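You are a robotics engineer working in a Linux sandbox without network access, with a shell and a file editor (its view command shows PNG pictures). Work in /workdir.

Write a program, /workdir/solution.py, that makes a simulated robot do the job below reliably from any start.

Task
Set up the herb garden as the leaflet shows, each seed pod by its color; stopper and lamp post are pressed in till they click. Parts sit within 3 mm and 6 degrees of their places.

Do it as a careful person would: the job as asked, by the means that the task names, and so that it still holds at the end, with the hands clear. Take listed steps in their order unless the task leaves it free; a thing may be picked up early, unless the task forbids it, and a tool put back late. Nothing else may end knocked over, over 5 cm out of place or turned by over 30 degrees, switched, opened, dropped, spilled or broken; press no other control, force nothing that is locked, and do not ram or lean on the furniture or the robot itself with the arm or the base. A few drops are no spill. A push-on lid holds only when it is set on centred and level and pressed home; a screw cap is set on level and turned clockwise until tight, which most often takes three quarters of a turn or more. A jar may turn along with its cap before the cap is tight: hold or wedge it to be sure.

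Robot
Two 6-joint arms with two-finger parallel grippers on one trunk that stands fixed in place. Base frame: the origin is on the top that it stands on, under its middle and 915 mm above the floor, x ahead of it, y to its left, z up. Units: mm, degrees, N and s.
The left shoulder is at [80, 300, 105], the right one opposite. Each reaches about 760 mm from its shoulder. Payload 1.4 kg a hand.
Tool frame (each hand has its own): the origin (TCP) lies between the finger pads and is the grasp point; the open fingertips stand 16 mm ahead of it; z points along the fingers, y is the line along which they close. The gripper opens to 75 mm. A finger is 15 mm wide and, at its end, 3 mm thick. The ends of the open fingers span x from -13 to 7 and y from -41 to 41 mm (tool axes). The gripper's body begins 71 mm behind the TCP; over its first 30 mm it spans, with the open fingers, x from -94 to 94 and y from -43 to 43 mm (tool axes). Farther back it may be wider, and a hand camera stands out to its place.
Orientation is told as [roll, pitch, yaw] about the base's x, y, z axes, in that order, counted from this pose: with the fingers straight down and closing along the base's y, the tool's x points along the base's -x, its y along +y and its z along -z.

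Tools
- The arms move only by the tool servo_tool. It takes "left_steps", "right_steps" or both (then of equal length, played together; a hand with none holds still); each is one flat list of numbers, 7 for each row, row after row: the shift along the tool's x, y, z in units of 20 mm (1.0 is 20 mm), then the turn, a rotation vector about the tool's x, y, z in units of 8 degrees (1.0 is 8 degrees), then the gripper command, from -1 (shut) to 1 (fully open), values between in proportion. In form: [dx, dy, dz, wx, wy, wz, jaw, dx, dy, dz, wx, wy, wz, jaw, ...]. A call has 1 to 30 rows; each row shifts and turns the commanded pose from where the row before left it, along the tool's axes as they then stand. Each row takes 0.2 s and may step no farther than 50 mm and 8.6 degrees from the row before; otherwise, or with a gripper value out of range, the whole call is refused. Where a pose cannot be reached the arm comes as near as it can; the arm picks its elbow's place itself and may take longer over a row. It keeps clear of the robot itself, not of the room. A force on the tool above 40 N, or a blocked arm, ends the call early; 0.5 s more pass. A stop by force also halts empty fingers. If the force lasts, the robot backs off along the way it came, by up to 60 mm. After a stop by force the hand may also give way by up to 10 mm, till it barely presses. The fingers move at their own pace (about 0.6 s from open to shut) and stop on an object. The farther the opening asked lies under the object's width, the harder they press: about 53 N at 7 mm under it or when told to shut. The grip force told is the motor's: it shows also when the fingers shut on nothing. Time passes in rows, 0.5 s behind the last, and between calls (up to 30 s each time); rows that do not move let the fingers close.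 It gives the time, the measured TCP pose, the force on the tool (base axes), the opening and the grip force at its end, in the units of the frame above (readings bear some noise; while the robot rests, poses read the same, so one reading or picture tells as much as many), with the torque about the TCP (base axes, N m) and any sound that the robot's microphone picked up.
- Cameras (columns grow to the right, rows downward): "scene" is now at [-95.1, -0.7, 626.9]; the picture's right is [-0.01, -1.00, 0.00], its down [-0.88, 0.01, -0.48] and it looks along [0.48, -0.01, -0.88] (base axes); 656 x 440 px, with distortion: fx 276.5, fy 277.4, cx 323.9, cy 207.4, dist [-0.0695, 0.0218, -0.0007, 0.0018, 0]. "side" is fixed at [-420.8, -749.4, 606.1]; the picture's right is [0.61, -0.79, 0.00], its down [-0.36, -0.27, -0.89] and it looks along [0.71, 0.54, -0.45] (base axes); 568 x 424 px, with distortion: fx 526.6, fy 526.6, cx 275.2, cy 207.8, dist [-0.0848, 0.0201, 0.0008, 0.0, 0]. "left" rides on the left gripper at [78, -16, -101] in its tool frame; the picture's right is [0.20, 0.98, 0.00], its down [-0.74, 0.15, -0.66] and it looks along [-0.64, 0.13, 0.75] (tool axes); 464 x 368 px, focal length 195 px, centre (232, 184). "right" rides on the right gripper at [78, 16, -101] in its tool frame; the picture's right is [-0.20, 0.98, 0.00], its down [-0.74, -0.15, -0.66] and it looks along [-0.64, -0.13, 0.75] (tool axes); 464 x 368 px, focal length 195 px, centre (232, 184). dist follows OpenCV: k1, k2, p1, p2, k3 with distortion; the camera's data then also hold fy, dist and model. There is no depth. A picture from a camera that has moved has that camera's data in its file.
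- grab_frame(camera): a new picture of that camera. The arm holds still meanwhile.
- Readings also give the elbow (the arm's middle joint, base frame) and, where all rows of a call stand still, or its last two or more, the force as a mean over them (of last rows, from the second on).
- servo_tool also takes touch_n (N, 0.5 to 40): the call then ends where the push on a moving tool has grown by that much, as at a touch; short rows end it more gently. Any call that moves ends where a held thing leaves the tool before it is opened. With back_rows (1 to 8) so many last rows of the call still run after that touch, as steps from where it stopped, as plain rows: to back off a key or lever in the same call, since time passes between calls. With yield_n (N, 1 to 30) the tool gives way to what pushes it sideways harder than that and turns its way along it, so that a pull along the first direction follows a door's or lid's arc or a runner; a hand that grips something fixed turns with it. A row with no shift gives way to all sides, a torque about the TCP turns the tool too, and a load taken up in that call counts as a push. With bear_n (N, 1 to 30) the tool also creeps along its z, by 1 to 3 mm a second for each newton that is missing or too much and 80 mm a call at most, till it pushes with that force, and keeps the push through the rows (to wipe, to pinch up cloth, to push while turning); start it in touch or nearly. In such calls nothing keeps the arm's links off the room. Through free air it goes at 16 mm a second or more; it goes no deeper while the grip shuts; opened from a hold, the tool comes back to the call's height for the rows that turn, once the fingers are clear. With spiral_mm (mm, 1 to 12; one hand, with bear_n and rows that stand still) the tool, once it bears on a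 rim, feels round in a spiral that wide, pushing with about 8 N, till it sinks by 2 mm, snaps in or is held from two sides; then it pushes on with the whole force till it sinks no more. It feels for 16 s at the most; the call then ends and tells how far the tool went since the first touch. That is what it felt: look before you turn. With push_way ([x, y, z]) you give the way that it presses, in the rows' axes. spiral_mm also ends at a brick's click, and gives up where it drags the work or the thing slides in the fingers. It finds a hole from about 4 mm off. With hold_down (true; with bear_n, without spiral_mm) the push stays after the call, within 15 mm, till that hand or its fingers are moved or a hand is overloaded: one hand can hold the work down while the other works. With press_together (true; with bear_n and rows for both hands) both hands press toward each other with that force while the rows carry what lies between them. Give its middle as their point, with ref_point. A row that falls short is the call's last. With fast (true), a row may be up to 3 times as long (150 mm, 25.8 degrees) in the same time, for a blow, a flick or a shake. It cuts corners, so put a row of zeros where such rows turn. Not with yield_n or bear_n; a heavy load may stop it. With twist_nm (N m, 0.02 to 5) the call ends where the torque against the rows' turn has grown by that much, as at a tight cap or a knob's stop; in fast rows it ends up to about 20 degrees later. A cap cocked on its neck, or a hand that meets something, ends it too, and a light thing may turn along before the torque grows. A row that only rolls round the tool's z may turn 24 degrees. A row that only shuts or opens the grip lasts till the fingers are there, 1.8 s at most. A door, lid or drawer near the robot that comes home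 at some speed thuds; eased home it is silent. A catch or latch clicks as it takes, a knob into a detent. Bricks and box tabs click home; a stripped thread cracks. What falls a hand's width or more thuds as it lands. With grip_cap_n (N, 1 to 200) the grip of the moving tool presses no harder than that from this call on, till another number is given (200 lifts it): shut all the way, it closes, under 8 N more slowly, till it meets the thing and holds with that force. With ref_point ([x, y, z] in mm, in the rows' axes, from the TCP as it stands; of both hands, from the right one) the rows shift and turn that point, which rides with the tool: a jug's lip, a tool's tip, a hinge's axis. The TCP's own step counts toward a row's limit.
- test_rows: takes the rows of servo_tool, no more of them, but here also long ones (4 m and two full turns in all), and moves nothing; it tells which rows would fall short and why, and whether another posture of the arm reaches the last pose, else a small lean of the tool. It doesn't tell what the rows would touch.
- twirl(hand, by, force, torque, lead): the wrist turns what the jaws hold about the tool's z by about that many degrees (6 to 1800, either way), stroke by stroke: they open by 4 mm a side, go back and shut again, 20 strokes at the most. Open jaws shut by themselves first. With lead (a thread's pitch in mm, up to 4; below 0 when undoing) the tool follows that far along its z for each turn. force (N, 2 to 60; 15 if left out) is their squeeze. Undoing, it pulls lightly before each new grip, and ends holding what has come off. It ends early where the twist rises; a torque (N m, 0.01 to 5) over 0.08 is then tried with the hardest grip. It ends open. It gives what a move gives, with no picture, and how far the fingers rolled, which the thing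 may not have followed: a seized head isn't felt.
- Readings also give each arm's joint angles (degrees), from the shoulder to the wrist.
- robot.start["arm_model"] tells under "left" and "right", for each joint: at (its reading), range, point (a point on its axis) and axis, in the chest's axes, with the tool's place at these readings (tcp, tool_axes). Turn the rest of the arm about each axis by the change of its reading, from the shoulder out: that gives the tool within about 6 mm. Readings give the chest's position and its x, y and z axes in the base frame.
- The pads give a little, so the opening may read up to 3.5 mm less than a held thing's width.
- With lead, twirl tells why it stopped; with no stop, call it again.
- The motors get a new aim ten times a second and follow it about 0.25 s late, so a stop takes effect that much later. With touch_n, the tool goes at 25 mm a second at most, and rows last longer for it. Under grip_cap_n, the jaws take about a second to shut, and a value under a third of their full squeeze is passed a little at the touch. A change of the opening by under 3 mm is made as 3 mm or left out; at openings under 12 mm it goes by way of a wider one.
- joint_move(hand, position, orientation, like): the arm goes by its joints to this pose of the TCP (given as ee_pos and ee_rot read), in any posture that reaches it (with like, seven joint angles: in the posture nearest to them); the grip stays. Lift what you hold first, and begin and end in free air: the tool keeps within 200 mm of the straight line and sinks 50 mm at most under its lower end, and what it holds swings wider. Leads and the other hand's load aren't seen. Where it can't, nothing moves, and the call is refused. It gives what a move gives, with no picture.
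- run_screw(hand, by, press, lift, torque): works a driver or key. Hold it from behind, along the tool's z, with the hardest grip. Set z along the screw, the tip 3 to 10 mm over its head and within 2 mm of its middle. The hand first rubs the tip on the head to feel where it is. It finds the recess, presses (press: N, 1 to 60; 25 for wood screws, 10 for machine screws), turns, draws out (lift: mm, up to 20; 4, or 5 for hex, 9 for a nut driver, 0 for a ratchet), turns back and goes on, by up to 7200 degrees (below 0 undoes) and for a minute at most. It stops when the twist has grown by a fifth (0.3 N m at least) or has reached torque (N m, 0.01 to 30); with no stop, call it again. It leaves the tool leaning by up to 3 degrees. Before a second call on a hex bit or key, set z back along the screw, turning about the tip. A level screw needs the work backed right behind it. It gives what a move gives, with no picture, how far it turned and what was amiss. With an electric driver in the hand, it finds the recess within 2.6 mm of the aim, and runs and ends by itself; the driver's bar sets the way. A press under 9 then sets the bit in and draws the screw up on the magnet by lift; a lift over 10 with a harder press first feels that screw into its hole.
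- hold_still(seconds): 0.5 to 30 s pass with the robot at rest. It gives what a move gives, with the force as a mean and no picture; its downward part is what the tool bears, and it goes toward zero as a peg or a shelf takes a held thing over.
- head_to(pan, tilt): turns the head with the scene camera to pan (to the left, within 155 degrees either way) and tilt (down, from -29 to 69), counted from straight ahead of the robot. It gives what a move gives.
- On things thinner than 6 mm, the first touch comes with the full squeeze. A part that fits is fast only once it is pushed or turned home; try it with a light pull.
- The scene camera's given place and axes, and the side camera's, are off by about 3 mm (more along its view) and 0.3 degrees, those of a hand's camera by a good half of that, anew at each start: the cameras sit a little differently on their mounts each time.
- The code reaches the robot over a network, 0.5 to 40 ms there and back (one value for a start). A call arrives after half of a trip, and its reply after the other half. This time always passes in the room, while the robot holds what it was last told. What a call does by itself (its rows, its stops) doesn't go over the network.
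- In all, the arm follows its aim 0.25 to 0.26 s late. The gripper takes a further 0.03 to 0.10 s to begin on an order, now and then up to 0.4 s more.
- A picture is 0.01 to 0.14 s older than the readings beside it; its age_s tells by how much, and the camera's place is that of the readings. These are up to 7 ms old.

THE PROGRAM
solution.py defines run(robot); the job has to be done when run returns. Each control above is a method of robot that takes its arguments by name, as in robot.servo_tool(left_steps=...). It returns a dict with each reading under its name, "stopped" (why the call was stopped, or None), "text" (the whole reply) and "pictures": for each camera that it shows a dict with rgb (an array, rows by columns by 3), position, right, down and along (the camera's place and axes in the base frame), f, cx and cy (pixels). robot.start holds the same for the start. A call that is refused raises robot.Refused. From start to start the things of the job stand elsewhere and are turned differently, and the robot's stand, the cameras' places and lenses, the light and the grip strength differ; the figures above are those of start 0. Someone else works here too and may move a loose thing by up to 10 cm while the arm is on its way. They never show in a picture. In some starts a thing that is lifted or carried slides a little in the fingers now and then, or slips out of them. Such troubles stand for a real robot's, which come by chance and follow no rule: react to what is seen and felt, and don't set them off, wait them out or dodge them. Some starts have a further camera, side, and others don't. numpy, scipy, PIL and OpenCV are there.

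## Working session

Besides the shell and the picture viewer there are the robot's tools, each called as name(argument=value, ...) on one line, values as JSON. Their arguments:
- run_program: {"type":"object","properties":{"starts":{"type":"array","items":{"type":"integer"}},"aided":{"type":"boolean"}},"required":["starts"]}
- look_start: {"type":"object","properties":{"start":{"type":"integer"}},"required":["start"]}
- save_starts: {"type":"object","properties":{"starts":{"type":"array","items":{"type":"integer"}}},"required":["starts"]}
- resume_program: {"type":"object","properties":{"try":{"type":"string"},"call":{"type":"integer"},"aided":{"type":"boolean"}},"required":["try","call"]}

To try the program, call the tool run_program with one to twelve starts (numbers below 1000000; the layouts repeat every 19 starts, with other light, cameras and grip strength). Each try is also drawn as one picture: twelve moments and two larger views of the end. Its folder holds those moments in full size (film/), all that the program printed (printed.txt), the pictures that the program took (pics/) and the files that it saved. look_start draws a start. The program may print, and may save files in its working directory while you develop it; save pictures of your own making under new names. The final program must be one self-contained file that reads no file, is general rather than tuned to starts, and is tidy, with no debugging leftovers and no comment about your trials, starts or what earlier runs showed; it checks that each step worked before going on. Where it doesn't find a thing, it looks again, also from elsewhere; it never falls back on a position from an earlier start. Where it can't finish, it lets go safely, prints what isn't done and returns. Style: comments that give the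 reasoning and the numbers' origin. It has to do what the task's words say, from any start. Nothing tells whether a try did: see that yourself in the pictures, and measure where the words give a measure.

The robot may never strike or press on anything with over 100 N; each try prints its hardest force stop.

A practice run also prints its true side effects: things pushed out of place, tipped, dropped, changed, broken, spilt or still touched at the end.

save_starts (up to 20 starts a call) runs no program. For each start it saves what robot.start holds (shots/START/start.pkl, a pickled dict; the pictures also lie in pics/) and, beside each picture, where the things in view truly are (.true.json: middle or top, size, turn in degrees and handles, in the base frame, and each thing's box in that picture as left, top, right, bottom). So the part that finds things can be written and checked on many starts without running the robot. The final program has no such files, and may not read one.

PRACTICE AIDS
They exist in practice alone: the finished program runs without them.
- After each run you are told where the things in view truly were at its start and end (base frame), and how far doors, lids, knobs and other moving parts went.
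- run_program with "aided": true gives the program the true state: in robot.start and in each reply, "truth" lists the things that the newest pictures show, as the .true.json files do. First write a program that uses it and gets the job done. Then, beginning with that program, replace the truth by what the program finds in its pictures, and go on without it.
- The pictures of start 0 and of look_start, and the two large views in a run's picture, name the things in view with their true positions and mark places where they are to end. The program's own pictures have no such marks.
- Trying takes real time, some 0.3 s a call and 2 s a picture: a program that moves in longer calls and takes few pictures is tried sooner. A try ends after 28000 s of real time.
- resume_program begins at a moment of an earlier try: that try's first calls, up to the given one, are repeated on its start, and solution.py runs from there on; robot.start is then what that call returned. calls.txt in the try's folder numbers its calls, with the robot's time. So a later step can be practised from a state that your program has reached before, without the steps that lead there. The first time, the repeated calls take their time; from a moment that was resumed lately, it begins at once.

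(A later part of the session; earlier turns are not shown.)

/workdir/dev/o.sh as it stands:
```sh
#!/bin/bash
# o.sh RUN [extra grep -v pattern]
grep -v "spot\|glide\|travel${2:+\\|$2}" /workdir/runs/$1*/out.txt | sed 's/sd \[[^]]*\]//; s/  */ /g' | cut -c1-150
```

run_program(starts=[1,2,3,5,6,7,8,9,12,13], aided=true)

```text
start 1: the program ran to its end; ended at 1024 s after 480 calls; force stops 0; side effects: none; picture: runs/028_start1/film.png
truly, at the start (base frame, mm): herb garden tank middle [315.0, 49.0, 38.0], turned -92.0 degrees; water pump middle [379.0, 249.0, 32.0], turned -89.0 degrees; pod deck middle [263.0, 347.0, 21.0], turned -89.0 degrees; basil seed pod middle [250.0, -423.0, 33.0], turned -93.0 degrees; clear dome middle [319.0, -306.0, 23.0], turned -93.0 degrees; chili seed pod middle [243.0, -543.0, 33.0], turned -93.0 degrees; clear dome middle [315.0, -366.0, 23.0], turned -93.0 degrees; dill seed pod middle [256.0, -303.0, 33.0], turned -93.0 degrees; clear dome middle [312.0, -426.0, 23.0], turned -93.0 degrees; thyme seed pod middle [253.0, -363.0, 33.0], turned -93.0 degrees; clear dome middle [309.0, -486.0, 23.0], turned -93.0 degrees; mint seed pod middle [246.0, -483.0, 33.0], turned -93.0 degrees; clear dome middle [306.0, -546.0, 23.0], turned -93.0 degrees; orange dipstick middle [376.0, 389.0, 42.0], turned -89.0 degrees; grow lamp hood middle [420.0, -432.0, 26.0], turned -93.0 degrees; teal filler stopper middle [378.0, 324.0, 21.0], turned -89.0 degrees
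truly, at the end (base frame, mm): herb garden tank middle [306.0, 46.0, 38.0], turned -85.0 degrees; water pump middle [323.0, 47.0, 31.0], turned -85.0 degrees; pod deck middle [294.0, 44.0, 78.0], turned -85.0 degrees; basil seed pod middle [259.0, 110.0, 61.0], turned -86.0 degrees; clear dome middle [316.0, 90.0, 90.0], turned -40.0 degrees; chili seed pod middle [264.0, 41.0, 61.0], turned -85.0 degrees; clear dome middle [324.0, 1.0, 90.0], turned -25.0 degrees; dill seed pod middle [271.0, -29.0, 61.0], turned -85.0 degrees; clear dome middle [258.0, 111.0, 90.0], turned 5.0 degrees; thyme seed pod middle [316.0, 91.0, 61.0], turned -85.0 degrees; clear dome middle [264.0, 40.0, 90.0], turned -10.0 degrees; mint seed pod middle [324.0, 1.0, 61.0], turned -85.0 degrees; clear dome middle [271.0, -29.0, 90.0], turned 4.0 degrees; orange dipstick middle [346.0, -40.0, 54.0], turned -153.0 degrees; grow lamp hood middle [420.0, -432.0, 26.0], turned -93.0 degrees; teal filler stopper middle [330.0, 135.0, 76.0], turned -115.0 degrees
Trouble with the post: it does not go in
Trouble with the post: the post cannot be found
Trouble with the post: the post cannot be found
calls 480 real 1446 cpu 201

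start 2: the program ran to its end; ended at 1144 s after 549 calls; force stops 0; side effects: none; picture: runs/028_start2/film.png
truly, at the start (base frame, mm): herb garden tank middle [305.0, 37.0, 38.0], turned -101.0 degrees; water pump middle [310.0, 249.0, 32.0], turned -101.0 degrees; pod deck middle [217.0, 368.0, 21.0], turned -101.0 degrees; basil seed pod middle [246.0, -432.0, 33.0], turned -85.0 degrees; clear dome middle [297.0, -307.0, 23.0], turned -85.0 degrees; chili seed pod middle [257.0, -552.0, 33.0], turned -85.0 degrees; clear dome middle [303.0, -367.0, 23.0], turned -85.0 degrees; dill seed pod middle [235.0, -313.0, 33.0], turned -85.0 degrees; clear dome middle [308.0, -426.0, 23.0], turned -85.0 degrees; thyme seed pod middle [240.0, -372.0, 33.0], turned -85.0 degrees; clear dome middle [314.0, -486.0, 23.0], turned -85.0 degrees; mint seed pod middle [251.0, -492.0, 33.0], turned -85.0 degrees; clear dome middle [320.0, -546.0, 23.0], turned -85.0 degrees; orange dipstick middle [336.0, 386.0, 42.0], turned -101.0 degrees; grow lamp hood middle [416.0, -416.0, 26.0], turned -85.0 degrees; teal filler stopper middle [324.0, 322.0, 21.0], turned -101.0 degrees
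truly, at the end (base frame, mm): herb garden tank middle [303.0, 37.0, 38.0], turned -86.0 degrees; pod deck middle [291.0, 36.0, 78.0], turned -86.0 degrees; basil seed pod middle [256.0, 105.0, 61.0], turned -80.0 degrees; clear dome middle [315.0, 82.0, 90.0], turned -39.0 degrees; chili seed pod middle [262.0, 34.0, 61.0], turned -91.0 degrees; clear dome middle [320.0, -6.0, 90.0], turned -4.0 degrees; dill seed pod middle [266.0, -36.0, 61.0], turned -22.0 degrees; clear dome middle [256.0, 104.0, 90.0], turned 40.0 degrees; thyme seed pod middle [315.0, 82.0, 61.0], turned -79.0 degrees; clear dome middle [262.0, 34.0, 90.0], turned 19.0 degrees; mint seed pod middle [320.0, -6.0, 61.0], turned -77.0 degrees; clear dome middle [267.0, -36.0, 90.0], turned -2.0 degrees; orange dipstick middle [340.0, -49.0, 54.0], turned -78.0 degrees; grow lamp hood middle [416.0, -416.0, 26.0], turned -85.0 degrees; teal filler stopper middle [329.0, 127.0, 76.0], turned -132.0 degrees; lamp post middle [408.0, 410.0, 70.0], turned 177.0 degrees
Trouble with the post: it does not go in
Trouble with the post: the tank cannot be found
Trouble with the post: the fingers missed it
calls 549 real 1853 cpu 163

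start 3: the program ran to its end; ended at 1209 s after 590 calls; force stops 0; side effects: none; picture: runs/028_start3/film.png
truly, at the start (base frame, mm): herb garden tank middle [322.0, 39.0, 38.0], turned -80.0 degrees; water pump middle [335.0, 252.0, 32.0], turned -94.0 degrees; pod deck middle [228.0, 360.0, 21.0], turned -94.0 degrees; basil seed pod middle [245.0, -433.0, 33.0], turned -87.0 degrees; clear dome middle [302.0, -310.0, 23.0], turned -87.0 degrees; chili seed pod middle [250.0, -553.0, 33.0], turned -87.0 degrees; clear dome middle [305.0, -370.0, 23.0], turned -87.0 degrees; dill seed pod middle [239.0, -313.0, 33.0], turned -87.0 degrees; clear dome middle [308.0, -430.0, 23.0], turned -87.0 degrees; thyme seed pod middle [242.0, -373.0, 33.0], turned -87.0 degrees; clear dome middle [311.0, -490.0, 23.0], turned -87.0 degrees; mint seed pod middle [248.0, -493.0, 33.0], turned -87.0 degrees; clear dome middle [313.0, -550.0, 23.0], turned -87.0 degrees; orange dipstick middle [345.0, 392.0, 42.0], turned -94.0 degrees; grow lamp hood middle [415.0, -425.0, 26.0], turned -87.0 degrees; teal filler stopper middle [340.0, 327.0, 21.0], turned -94.0 degrees
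truly, at the end (base frame, mm): herb garden tank middle [322.0, 39.0, 38.0], turned -80.0 degrees; water pump middle [338.0, 42.0, 31.0], turned -80.0 degrees; pod deck middle [309.0, 37.0, 78.0], turned -80.0 degrees; basil seed pod middle [266.0, 100.0, 61.0], turned -79.0 degrees; clear dome middle [302.0, -310.0, 23.0], turned -87.0 degrees; chili seed pod middle [279.0, 32.0, 61.0], turned -75.0 degrees; clear dome middle [305.0, -370.0, 23.0], turned -87.0 degrees; dill seed pod middle [239.0, -313.0, 33.0], turned -87.0 degrees; clear dome middle [308.0, -430.0, 23.0], turned -87.0 degrees; thyme seed pod middle [326.0, 85.0, 61.0], turned -76.0 degrees; clear dome middle [311.0, -490.0, 23.0], turned -87.0 degrees; mint seed pod middle [343.0, -3.0, 61.0], turned -80.0 degrees; clear dome middle [313.0, -550.0, 23.0], turned -87.0 degrees; orange dipstick middle [368.0, -42.0, 54.0], turned -155.0 degrees; grow lamp hood middle [414.0, -423.0, 26.0], turned -88.0 degrees; teal filler stopper middle [336.0, 131.0, 76.0], turned -124.0 degrees
Trouble with the purple pod: the tank cannot be found
Trouble with the yellow pod: the fingers missed it
Trouble with the yellow pod: the fingers missed it
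Trouble with the yellow pod: the fingers missed it
Trouble with the dome: the fingers missed it
Trouble with the dome: the fingers missed it
Trouble with the dome: the fingers missed it
Trouble with the dome: the fingers missed it
Trouble with the dome: the fingers missed it
Trouble with the dome: the fingers missed it
Trouble with the dome: the fingers missed it
Trouble with the dome: the fingers missed it
Trouble with the dome: the fingers missed it
Trouble with the dome: the fingers missed it
Trouble with the dome: the fingers missed it
Trouble with the dome: the fingers missed it
Trouble with the dome: the fingers missed it
Trouble with the dome: the fingers missed it
Trouble with the dome: the fingers missed it
Trouble with the hood: the fingers missed it
Trouble with the hood: the fingers missed it
Trouble with the hood: the fingers missed it
calls 590 real 1380 cpu 137

start 5: the program ran to its end; ended at 1005 s after 486 calls; force stops 0; side effects: none; picture: runs/028_start5/film.png
truly, at the start (base frame, mm): herb garden tank middle [307.0, 27.0, 38.0], turned -109.0 degrees; water pump middle [378.0, 258.0, 32.0], turned -88.0 degrees; pod deck middle [260.0, 354.0, 21.0], turned -88.0 degrees; basil seed pod middle [238.0, -413.0, 33.0], turned -91.0 degrees; clear dome middle [304.0, -295.0, 23.0], turned -91.0 degrees; chili seed pod middle [236.0, -533.0, 33.0], turned -91.0 degrees; clear dome middle [303.0, -355.0, 23.0], turned -91.0 degrees; dill seed pod middle [241.0, -293.0, 33.0], turned -91.0 degrees; clear dome middle [301.0, -415.0, 23.0], turned -91.0 degrees; thyme seed pod middle [240.0, -353.0, 33.0], turned -91.0 degrees; clear dome middle [300.0, -475.0, 23.0], turned -91.0 degrees; mint seed pod middle [237.0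, -473.0, 33.0], turned -91.0 degrees; clear dome middle [299.0, -534.0, 23.0], turned -91.0 degrees; orange dipstick middle [373.0, 398.0, 42.0], turned -88.0 degrees; grow lamp hood middle [409.0, -417.0, 26.0], turned -91.0 degrees; teal filler stopper middle [375.0, 333.0, 21.0], turned -88.0 degrees
truly, at the end (base frame, mm): herb garden tank middle [299.0, 30.0, 38.0], turned -87.0 degrees; water pump middle [316.0, 31.0, 31.0], turned -87.0 degrees; pod deck middle [286.0, 29.0, 78.0], turned -87.0 degrees; basil seed pod middle [251.0, 96.0, 61.0], turned -85.0 degrees; clear dome middle [308.0, 76.0, 90.0], turned -28.0 degrees; chili seed pod middle [256.0, 26.0, 61.0], turned -86.0 degrees; clear dome middle [314.0, -15.0, 90.0], turned -27.0 degrees; dill seed pod middle [259.0, -43.0, 61.0], turned -90.0 degrees; clear dome middle [251.0, 95.0, 90.0], turned 3.0 degrees; thyme seed pod middle [308.0, 76.0, 61.0], turned -91.0 degrees; clear dome middle [256.0, 26.0, 90.0], turned 3.0 degrees; mint seed pod middle [314.0, -15.0, 61.0], turned -86.0 degrees; clear dome middle [259.0, -43.0, 90.0], turned 3.0 degrees; orange dipstick middle [335.0, -57.0, 54.0], turned -136.0 degrees; grow lamp hood middle [409.0, -417.0, 26.0], turned -91.0 degrees; teal filler stopper middle [324.0, 119.0, 76.0], turned -130.0 degrees
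Trouble with the post: it does not go in
Trouble with the post: the post cannot be found
Trouble with the post: the post cannot be found
calls 486 real 1337 cpu 197

start 6: the program ran to its end; ended at 1051 s after 526 calls; force stops 0; side effects: none; picture: runs/028_start6/film.png
truly, at the start (base frame, mm): herb garden tank middle [307.0, 50.0, 38.0], turned -93.0 degrees; water pump middle [361.0, 255.0, 32.0], turned -95.0 degrees; pod deck middle [256.0, 364.0, 21.0], turned -95.0 degrees; basil seed pod middle [234.0, -423.0, 33.0], turned -91.0 degrees; clear dome middle [298.0, -303.0, 23.0], turned -91.0 degrees; chili seed pod middle [232.0, -543.0, 33.0], turned -91.0 degrees; clear dome middle [297.0, -363.0, 23.0], turned -91.0 degrees; dill seed pod middle [235.0, -303.0, 33.0], turned -91.0 degrees; clear dome middle [297.0, -423.0, 23.0], turned -91.0 degrees; thyme seed pod middle [234.0, -363.0, 33.0], turned -91.0 degrees; clear dome middle [296.0, -483.0, 23.0], turned -91.0 degrees; mint seed pod middle [233.0, -483.0, 33.0], turned -91.0 degrees; clear dome middle [295.0, -543.0, 23.0], turned -91.0 degrees; orange dipstick middle [373.0, 394.0, 42.0], turned -95.0 degrees; grow lamp hood middle [404.0, -425.0, 26.0], turned -91.0 degrees; teal filler stopper middle [368.0, 330.0, 21.0], turned -95.0 degrees
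truly, at the end (base frame, mm): herb garden tank middle [306.0, 59.0, 38.0], turned -76.0 degrees; water pump middle [324.0, 64.0, 31.0], turned -76.0 degrees; pod deck middle [295.0, 56.0, 78.0], turned -76.0 degrees; basil seed pod middle [249.0, 117.0, 61.0], turned -47.0 degrees; clear dome middle [309.0, 107.0, 90.0], turned -38.0 degrees; chili seed pod middle [266.0, 49.0, 61.0], turned -101.0 degrees; clear dome middle [331.0, 20.0, 90.0], turned -2.0 degrees; dill seed pod middle [284.0, -20.0, 61.0], turned -83.0 degrees; clear dome middle [249.0, 116.0, 90.0], turned 7.0 degrees; thyme seed pod middle [309.0, 106.0, 61.0], turned -56.0 degrees; clear dome middle [266.0, 48.0, 90.0], turned 14.0 degrees; mint seed pod middle [331.0, 19.0, 61.0], turned -46.0 degrees; clear dome middle [284.0, -20.0, 90.0], turned 15.0 degrees; orange dipstick middle [359.0, -19.0, 54.0], turned -29.0 degrees; grow lamp hood middle [328.0, 65.0, 212.0], turned -76.0 degrees; teal filler stopper middle [316.0, 152.0, 76.0], turned -135.0 degrees
Trouble with the post: it does not go in
calls 526 real 1637 cpu 145

start 7: the program ran to its end; ended at 866 s after 452 calls; force stops 0; side effects: none; picture: runs/028_start7/film.png
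truly, at the start (base frame, mm): herb garden tank middle [335.0, 35.0, 38.0], turned -92.0 degrees; water pump middle [352.0, 241.0, 32.0], turned -98.0 degrees; pod deck middle [253.0, 356.0, 21.0], turned -98.0 degrees; basil seed pod middle [231.0, -418.0, 33.0], turned -92.0 degrees; clear dome middle [298.0, -300.0, 23.0], turned -92.0 degrees; chili seed pod middle [226.0, -537.0, 33.0], turned -92.0 degrees; clear dome middle [296.0, -360.0, 23.0], turned -92.0 degrees; dill seed pod middle [235.0, -298.0, 33.0], turned -92.0 degrees; clear dome middle [294.0, -420.0, 23.0], turned -92.0 degrees; thyme seed pod middle [233.0, -358.0, 33.0], turned -92.0 degrees; clear dome middle [291.0, -480.0, 23.0], turned -92.0 degrees; mint seed pod middle [228.0, -477.0, 33.0], turned -92.0 degrees; clear dome middle [289.0, -540.0, 23.0], turned -92.0 degrees; orange dipstick middle [372.0, 379.0, 42.0], turned -98.0 degrees; grow lamp hood middle [401.0, -424.0, 26.0], turned -92.0 degrees; teal filler stopper middle [363.0, 315.0, 21.0], turned -98.0 degrees
truly, at the end (base frame, mm): herb garden tank middle [327.0, 32.0, 38.0], turned -87.0 degrees; water pump middle [345.0, 33.0, 31.0], turned -87.0 degrees; pod deck middle [315.0, 31.0, 78.0], turned -87.0 degrees; basil seed pod middle [281.0, 99.0, 61.0], turned -77.0 degrees; clear dome middle [339.0, 77.0, 90.0], turned -54.0 degrees; chili seed pod middle [284.0, 28.0, 61.0], turned -89.0 degrees; clear dome middle [343.0, -12.0, 90.0], turned -28.0 degrees; dill seed pod middle [289.0, -41.0, 61.0], turned -88.0 degrees; clear dome middle [281.0, 98.0, 90.0], turned 6.0 degrees; thyme seed pod middle [338.0, 77.0, 61.0], turned -95.0 degrees; clear dome middle [285.0, 28.0, 90.0], turned 2.0 degrees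; mint seed pod middle [343.0, -13.0, 61.0], turned -86.0 degrees; clear dome middle [289.0, -42.0, 90.0], turned 3.0 degrees; orange dipstick middle [363.0, -54.0, 54.0], turned -144.0 degrees; grow lamp hood middle [350.0, 33.0, 212.0], turned -87.0 degrees; teal filler stopper middle [354.0, 121.0, 76.0], turned -147.0 degrees
calls 452 real 1248 cpu 124

start 8: the program ran to its end; ended at 206 s after 121 calls; force stops 0; side effects: none; picture: runs/028_start8/film.png
truly, at the start (base frame, mm): herb garden tank middle [314.0, 30.0, 38.0], turned -104.0 degrees; water pump middle [345.0, 238.0, 32.0], turned -89.0 degrees; pod deck middle [230.0, 336.0, 21.0], turned -89.0 degrees; basil seed pod middle [253.0, -424.0, 33.0], turned -88.0 degrees; clear dome middle [312.0, -302.0, 23.0], turned -88.0 degrees; chili seed pod middle [257.0, -544.0, 33.0], turned -88.0 degrees; clear dome middle [314.0, -362.0, 23.0], turned -88.0 degrees; dill seed pod middle [249.0, -304.0, 33.0], turned -88.0 degrees; clear dome middle [316.0, -422.0, 23.0], turned -88.0 degrees; thyme seed pod middle [251.0, -364.0, 33.0], turned -88.0 degrees; clear dome middle [318.0, -482.0, 23.0], turned -88.0 degrees; mint seed pod middle [255.0, -484.0, 33.0], turned -88.0 degrees; clear dome middle [320.0, -542.0, 23.0], turned -88.0 degrees; orange dipstick middle [343.0, 378.0, 42.0], turned -89.0 degrees; grow lamp hood middle [424.0, -419.0, 26.0], turned -88.0 degrees; teal filler stopper middle [344.0, 313.0, 21.0], turned -89.0 degrees
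truly, at the end (base frame, mm): herb garden tank middle [313.0, 41.0, 38.0], turned -86.0 degrees; water pump middle [330.0, 42.0, 31.0], turned -86.0 degrees; pod deck middle [230.0, 336.0, 21.0], turned -89.0 degrees; basil seed pod middle [253.0, -424.0, 33.0], turned -88.0 degrees; clear dome middle [312.0, -302.0, 23.0], turned -88.0 degrees; chili seed pod middle [257.0, -544.0, 33.0], turned -88.0 degrees; clear dome middle [314.0, -362.0, 23.0], turned -88.0 degrees; dill seed pod middle [249.0, -304.0, 33.0], turned -88.0 degrees; clear dome middle [316.0, -422.0, 23.0], turned -88.0 degrees; thyme seed pod middle [251.0, -364.0, 33.0], turned -88.0 degrees; clear dome middle [318.0, -482.0, 23.0], turned -88.0 degrees; mint seed pod middle [255.0, -484.0, 33.0], turned -88.0 degrees; clear dome middle [320.0, -542.0, 23.0], turned -88.0 degrees; orange dipstick middle [343.0, 378.0, 42.0], turned -89.0 degrees; grow lamp hood middle [424.0, -419.0, 26.0], turned -88.0 degrees; teal filler stopper middle [344.0, 313.0, 21.0], turned -89.0 degrees
Trouble with the pump: it slipped out of the fingers
Trouble with the deck: the fingers missed it
Trouble with the deck: the fingers missed it
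Trouble with the deck: the fingers missed it
calls 121 real 280 cpu 31

start 9: the program ran to its end; ended at 979 s after 473 calls; force stops 0; side effects: none; picture: runs/028_start9/film.png
truly, at the start (base frame, mm): herb garden tank middle [288.0, 17.0, 38.0], turned -55.0 degrees; water pump middle [360.0, 246.0, 32.0], turned -94.0 degrees; pod deck middle [254.0, 354.0, 21.0], turned -94.0 degrees; basil seed pod middle [258.0, -419.0, 33.0], turned -87.0 degrees; clear dome middle [314.0, -296.0, 23.0], turned -87.0 degrees; chili seed pod middle [265.0, -539.0, 33.0], turned -87.0 degrees; clear dome middle [318.0, -356.0, 23.0], turned -87.0 degrees; dill seed pod middle [251.0, -299.0, 33.0], turned -87.0 degrees; clear dome middle [321.0, -415.0, 23.0], turned -87.0 degrees; thyme seed pod middle [255.0, -359.0, 33.0], turned -87.0 degrees; clear dome middle [324.0, -475.0, 23.0], turned -87.0 degrees; mint seed pod middle [262.0, -479.0, 33.0], turned -87.0 degrees; clear dome middle [328.0, -535.0, 23.0], turned -87.0 degrees; orange dipstick middle [371.0, 385.0, 42.0], turned -94.0 degrees; grow lamp hood middle [428.0, -409.0, 26.0], turned -87.0 degrees; teal filler stopper middle [366.0, 321.0, 21.0], turned -94.0 degrees
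truly, at the end (base frame, mm): herb garden tank middle [303.0, 13.0, 38.0], turned -77.0 degrees; water pump middle [320.0, 17.0, 31.0], turned -77.0 degrees; pod deck middle [290.0, 10.0, 78.0], turned -77.0 degrees; basil seed pod middle [246.0, 72.0, 61.0], turned -70.0 degrees; clear dome middle [304.0, 61.0, 90.0], turned -36.0 degrees; chili seed pod middle [260.0, 3.0, 61.0], turned -76.0 degrees; clear dome middle [325.0, -28.0, 90.0], turned -36.0 degrees; dill seed pod middle [275.0, -65.0, 61.0], turned -77.0 degrees; clear dome middle [246.0, 72.0, 90.0], turned -3.0 degrees; thyme seed pod middle [305.0, 60.0, 61.0], turned -79.0 degrees; clear dome middle [260.0, 3.0, 90.0], turned -2.0 degrees; mint seed pod middle [325.0, -28.0, 61.0], turned -78.0 degrees; clear dome middle [276.0, -64.0, 90.0], turned -3.0 degrees; orange dipstick middle [352.0, -66.0, 54.0], turned -114.0 degrees; grow lamp hood middle [428.0, -409.0, 26.0], turned -87.0 degrees; teal filler stopper middle [313.0, 106.0, 76.0], turned -137.0 degrees
Trouble with the post: it does not go in
Trouble with the post: the post cannot be found
Trouble with the post: the post cannot be found
calls 473 real 1325 cpu 180

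start 12: the program ran to its end; ended at 1319 s after 655 calls; force stops 0; side effects: none; picture: runs/028_start12/film.png
truly, at the start (base frame, mm): herb garden tank middle [274.0, 44.0, 38.0], turned -98.0 degrees; water pump middle [373.0, 252.0, 32.0], turned -91.0 degrees; pod deck middle [261.0, 354.0, 21.0], turned -91.0 degrees; basil seed pod middle [240.0, -426.0, 33.0], turned -86.0 degrees; clear dome middle [296.0, -303.0, 23.0], turned -86.0 degrees; chili seed pod middle [248.0, -546.0, 33.0], turned -86.0 degrees; clear dome middle [300.0, -363.0, 23.0], turned -86.0 degrees; dill seed pod middle [233.0, -307.0, 33.0], turned -86.0 degrees; clear dome middle [303.0, -423.0, 23.0], turned -86.0 degrees; thyme seed pod middle [237.0, -367.0, 33.0], turned -86.0 degrees; clear dome middle [307.0, -482.0, 23.0], turned -86.0 degrees; mint seed pod middle [244.0, -486.0, 33.0], turned -86.0 degrees; clear dome middle [311.0, -542.0, 23.0], turned -86.0 degrees; orange dipstick middle [376.0, 392.0, 42.0], turned -91.0 degrees; grow lamp hood middle [411.0, -416.0, 26.0], turned -86.0 degrees; teal filler stopper middle [375.0, 327.0, 21.0], turned -91.0 degrees
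truly, at the end (base frame, mm): herb garden tank middle [265.0, 42.0, 38.0], turned -81.0 degrees; water pump middle [282.0, 44.0, 31.0], turned -81.0 degrees; pod deck middle [252.0, 39.0, 78.0], turned -81.0 degrees; basil seed pod middle [212.0, 104.0, 61.0], turned -94.0 degrees; clear dome middle [270.0, 88.0, 90.0], turned -34.0 degrees; chili seed pod middle [222.0, 35.0, 61.0], turned -69.0 degrees; clear dome middle [286.0, -1.0, 90.0], turned -26.0 degrees; dill seed pod middle [233.0, -307.0, 33.0], turned -86.0 degrees; clear dome middle [213.0, 103.0, 90.0], turned 8.0 degrees; thyme seed pod middle [270.0, 88.0, 61.0], turned -106.0 degrees; clear dome middle [223.0, 36.0, 90.0], turned 61.0 degrees; mint seed pod middle [285.0, -2.0, 61.0], turned -93.0 degrees; clear dome middle [309.0, -544.0, 23.0], turned -85.0 degrees; orange dipstick middle [310.0, -41.0, 54.0], turned -165.0 degrees; grow lamp hood middle [287.0, 45.0, 225.0], turned -81.0 degrees; teal filler stopper middle [282.0, 133.0, 76.0], turned -126.0 degrees
Trouble with the yellow pod: the fingers missed it
Trouble with the yellow pod: the fingers missed it
Trouble with the yellow pod: the fingers missed it
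Trouble with the dome: the tank cannot be found
Trouble with the dome: the tank cannot be found
Trouble with the dome: the tank cannot be found
Trouble with the post: it does not go in
calls 655 real 2084 cpu 204

start 13: the program ran to its end; ended at 1155 s after 559 calls; force stops 0; side effects: none; picture: runs/028_start13/film.png
truly, at the start (base frame, mm): herb garden tank middle [258.0, 47.0, 38.0], turned -95.0 degrees; water pump middle [373.0, 260.0, 32.0], turned -95.0 degrees; pod deck middle [268.0, 368.0, 21.0], turned -95.0 degrees; basil seed pod middle [263.0, -414.0, 33.0], turned -93.0 degrees; clear dome middle [333.0, -298.0, 23.0], turned -93.0 degrees; chili seed pod middle [256.0, -534.0, 33.0], turned -93.0 degrees; clear dome middle [329.0, -358.0, 23.0], turned -93.0 degrees; dill seed pod middle [270.0, -294.0, 33.0], turned -93.0 degrees; clear dome middle [325.0, -418.0, 23.0], turned -93.0 degrees; thyme seed pod middle [266.0, -354.0, 33.0], turned -93.0 degrees; clear dome middle [322.0, -478.0, 23.0], turned -93.0 degrees; mint seed pod middle [259.0, -474.0, 33.0], turned -93.0 degrees; clear dome middle [318.0, -538.0, 23.0], turned -93.0 degrees; orange dipstick middle [385.0, 399.0, 42.0], turned -95.0 degrees; grow lamp hood middle [433.0, -424.0, 26.0], turned -93.0 degrees; teal filler stopper middle [379.0, 334.0, 21.0], turned -95.0 degrees
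truly, at the end (base frame, mm): herb garden tank middle [252.0, 45.0, 38.0], turned -80.0 degrees; water pump middle [269.0, 48.0, 31.0], turned -80.0 degrees; pod deck middle [239.0, 44.0, 78.0], turned -80.0 degrees; basil seed pod middle [198.0, 107.0, 61.0], turned -103.0 degrees; clear dome middle [257.0, 93.0, 90.0], turned -43.0 degrees; chili seed pod middle [209.0, 38.0, 61.0], turned -95.0 degrees; clear dome middle [272.0, 4.0, 90.0], turned -39.0 degrees; dill seed pod middle [220.0, -30.0, 61.0], turned -95.0 degrees; clear dome middle [198.0, 108.0, 90.0], turned 10.0 degrees; thyme seed pod middle [257.0, 93.0, 61.0], turned -81.0 degrees; clear dome middle [209.0, 38.0, 90.0], turned 9.0 degrees; mint seed pod middle [271.0, 4.0, 61.0], turned -93.0 degrees; clear dome middle [221.0, -29.0, 90.0], turned 6.0 degrees; orange dipstick middle [383.0, 400.0, 42.0], turned -93.0 degrees; grow lamp hood middle [433.0, -424.0, 26.0], turned -93.0 degrees; teal filler stopper middle [267.0, 138.0, 76.0], turned -131.0 degrees
Trouble with the dipstick: the fingers missed it
Trouble with the dipstick: the fingers missed it
Trouble with the dipstick: the fingers missed it
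Trouble with the post: it does not go in
Trouble with the post: it does not go in
Trouble with the post: the post cannot be found
calls 559 real 1682 cpu 179
```

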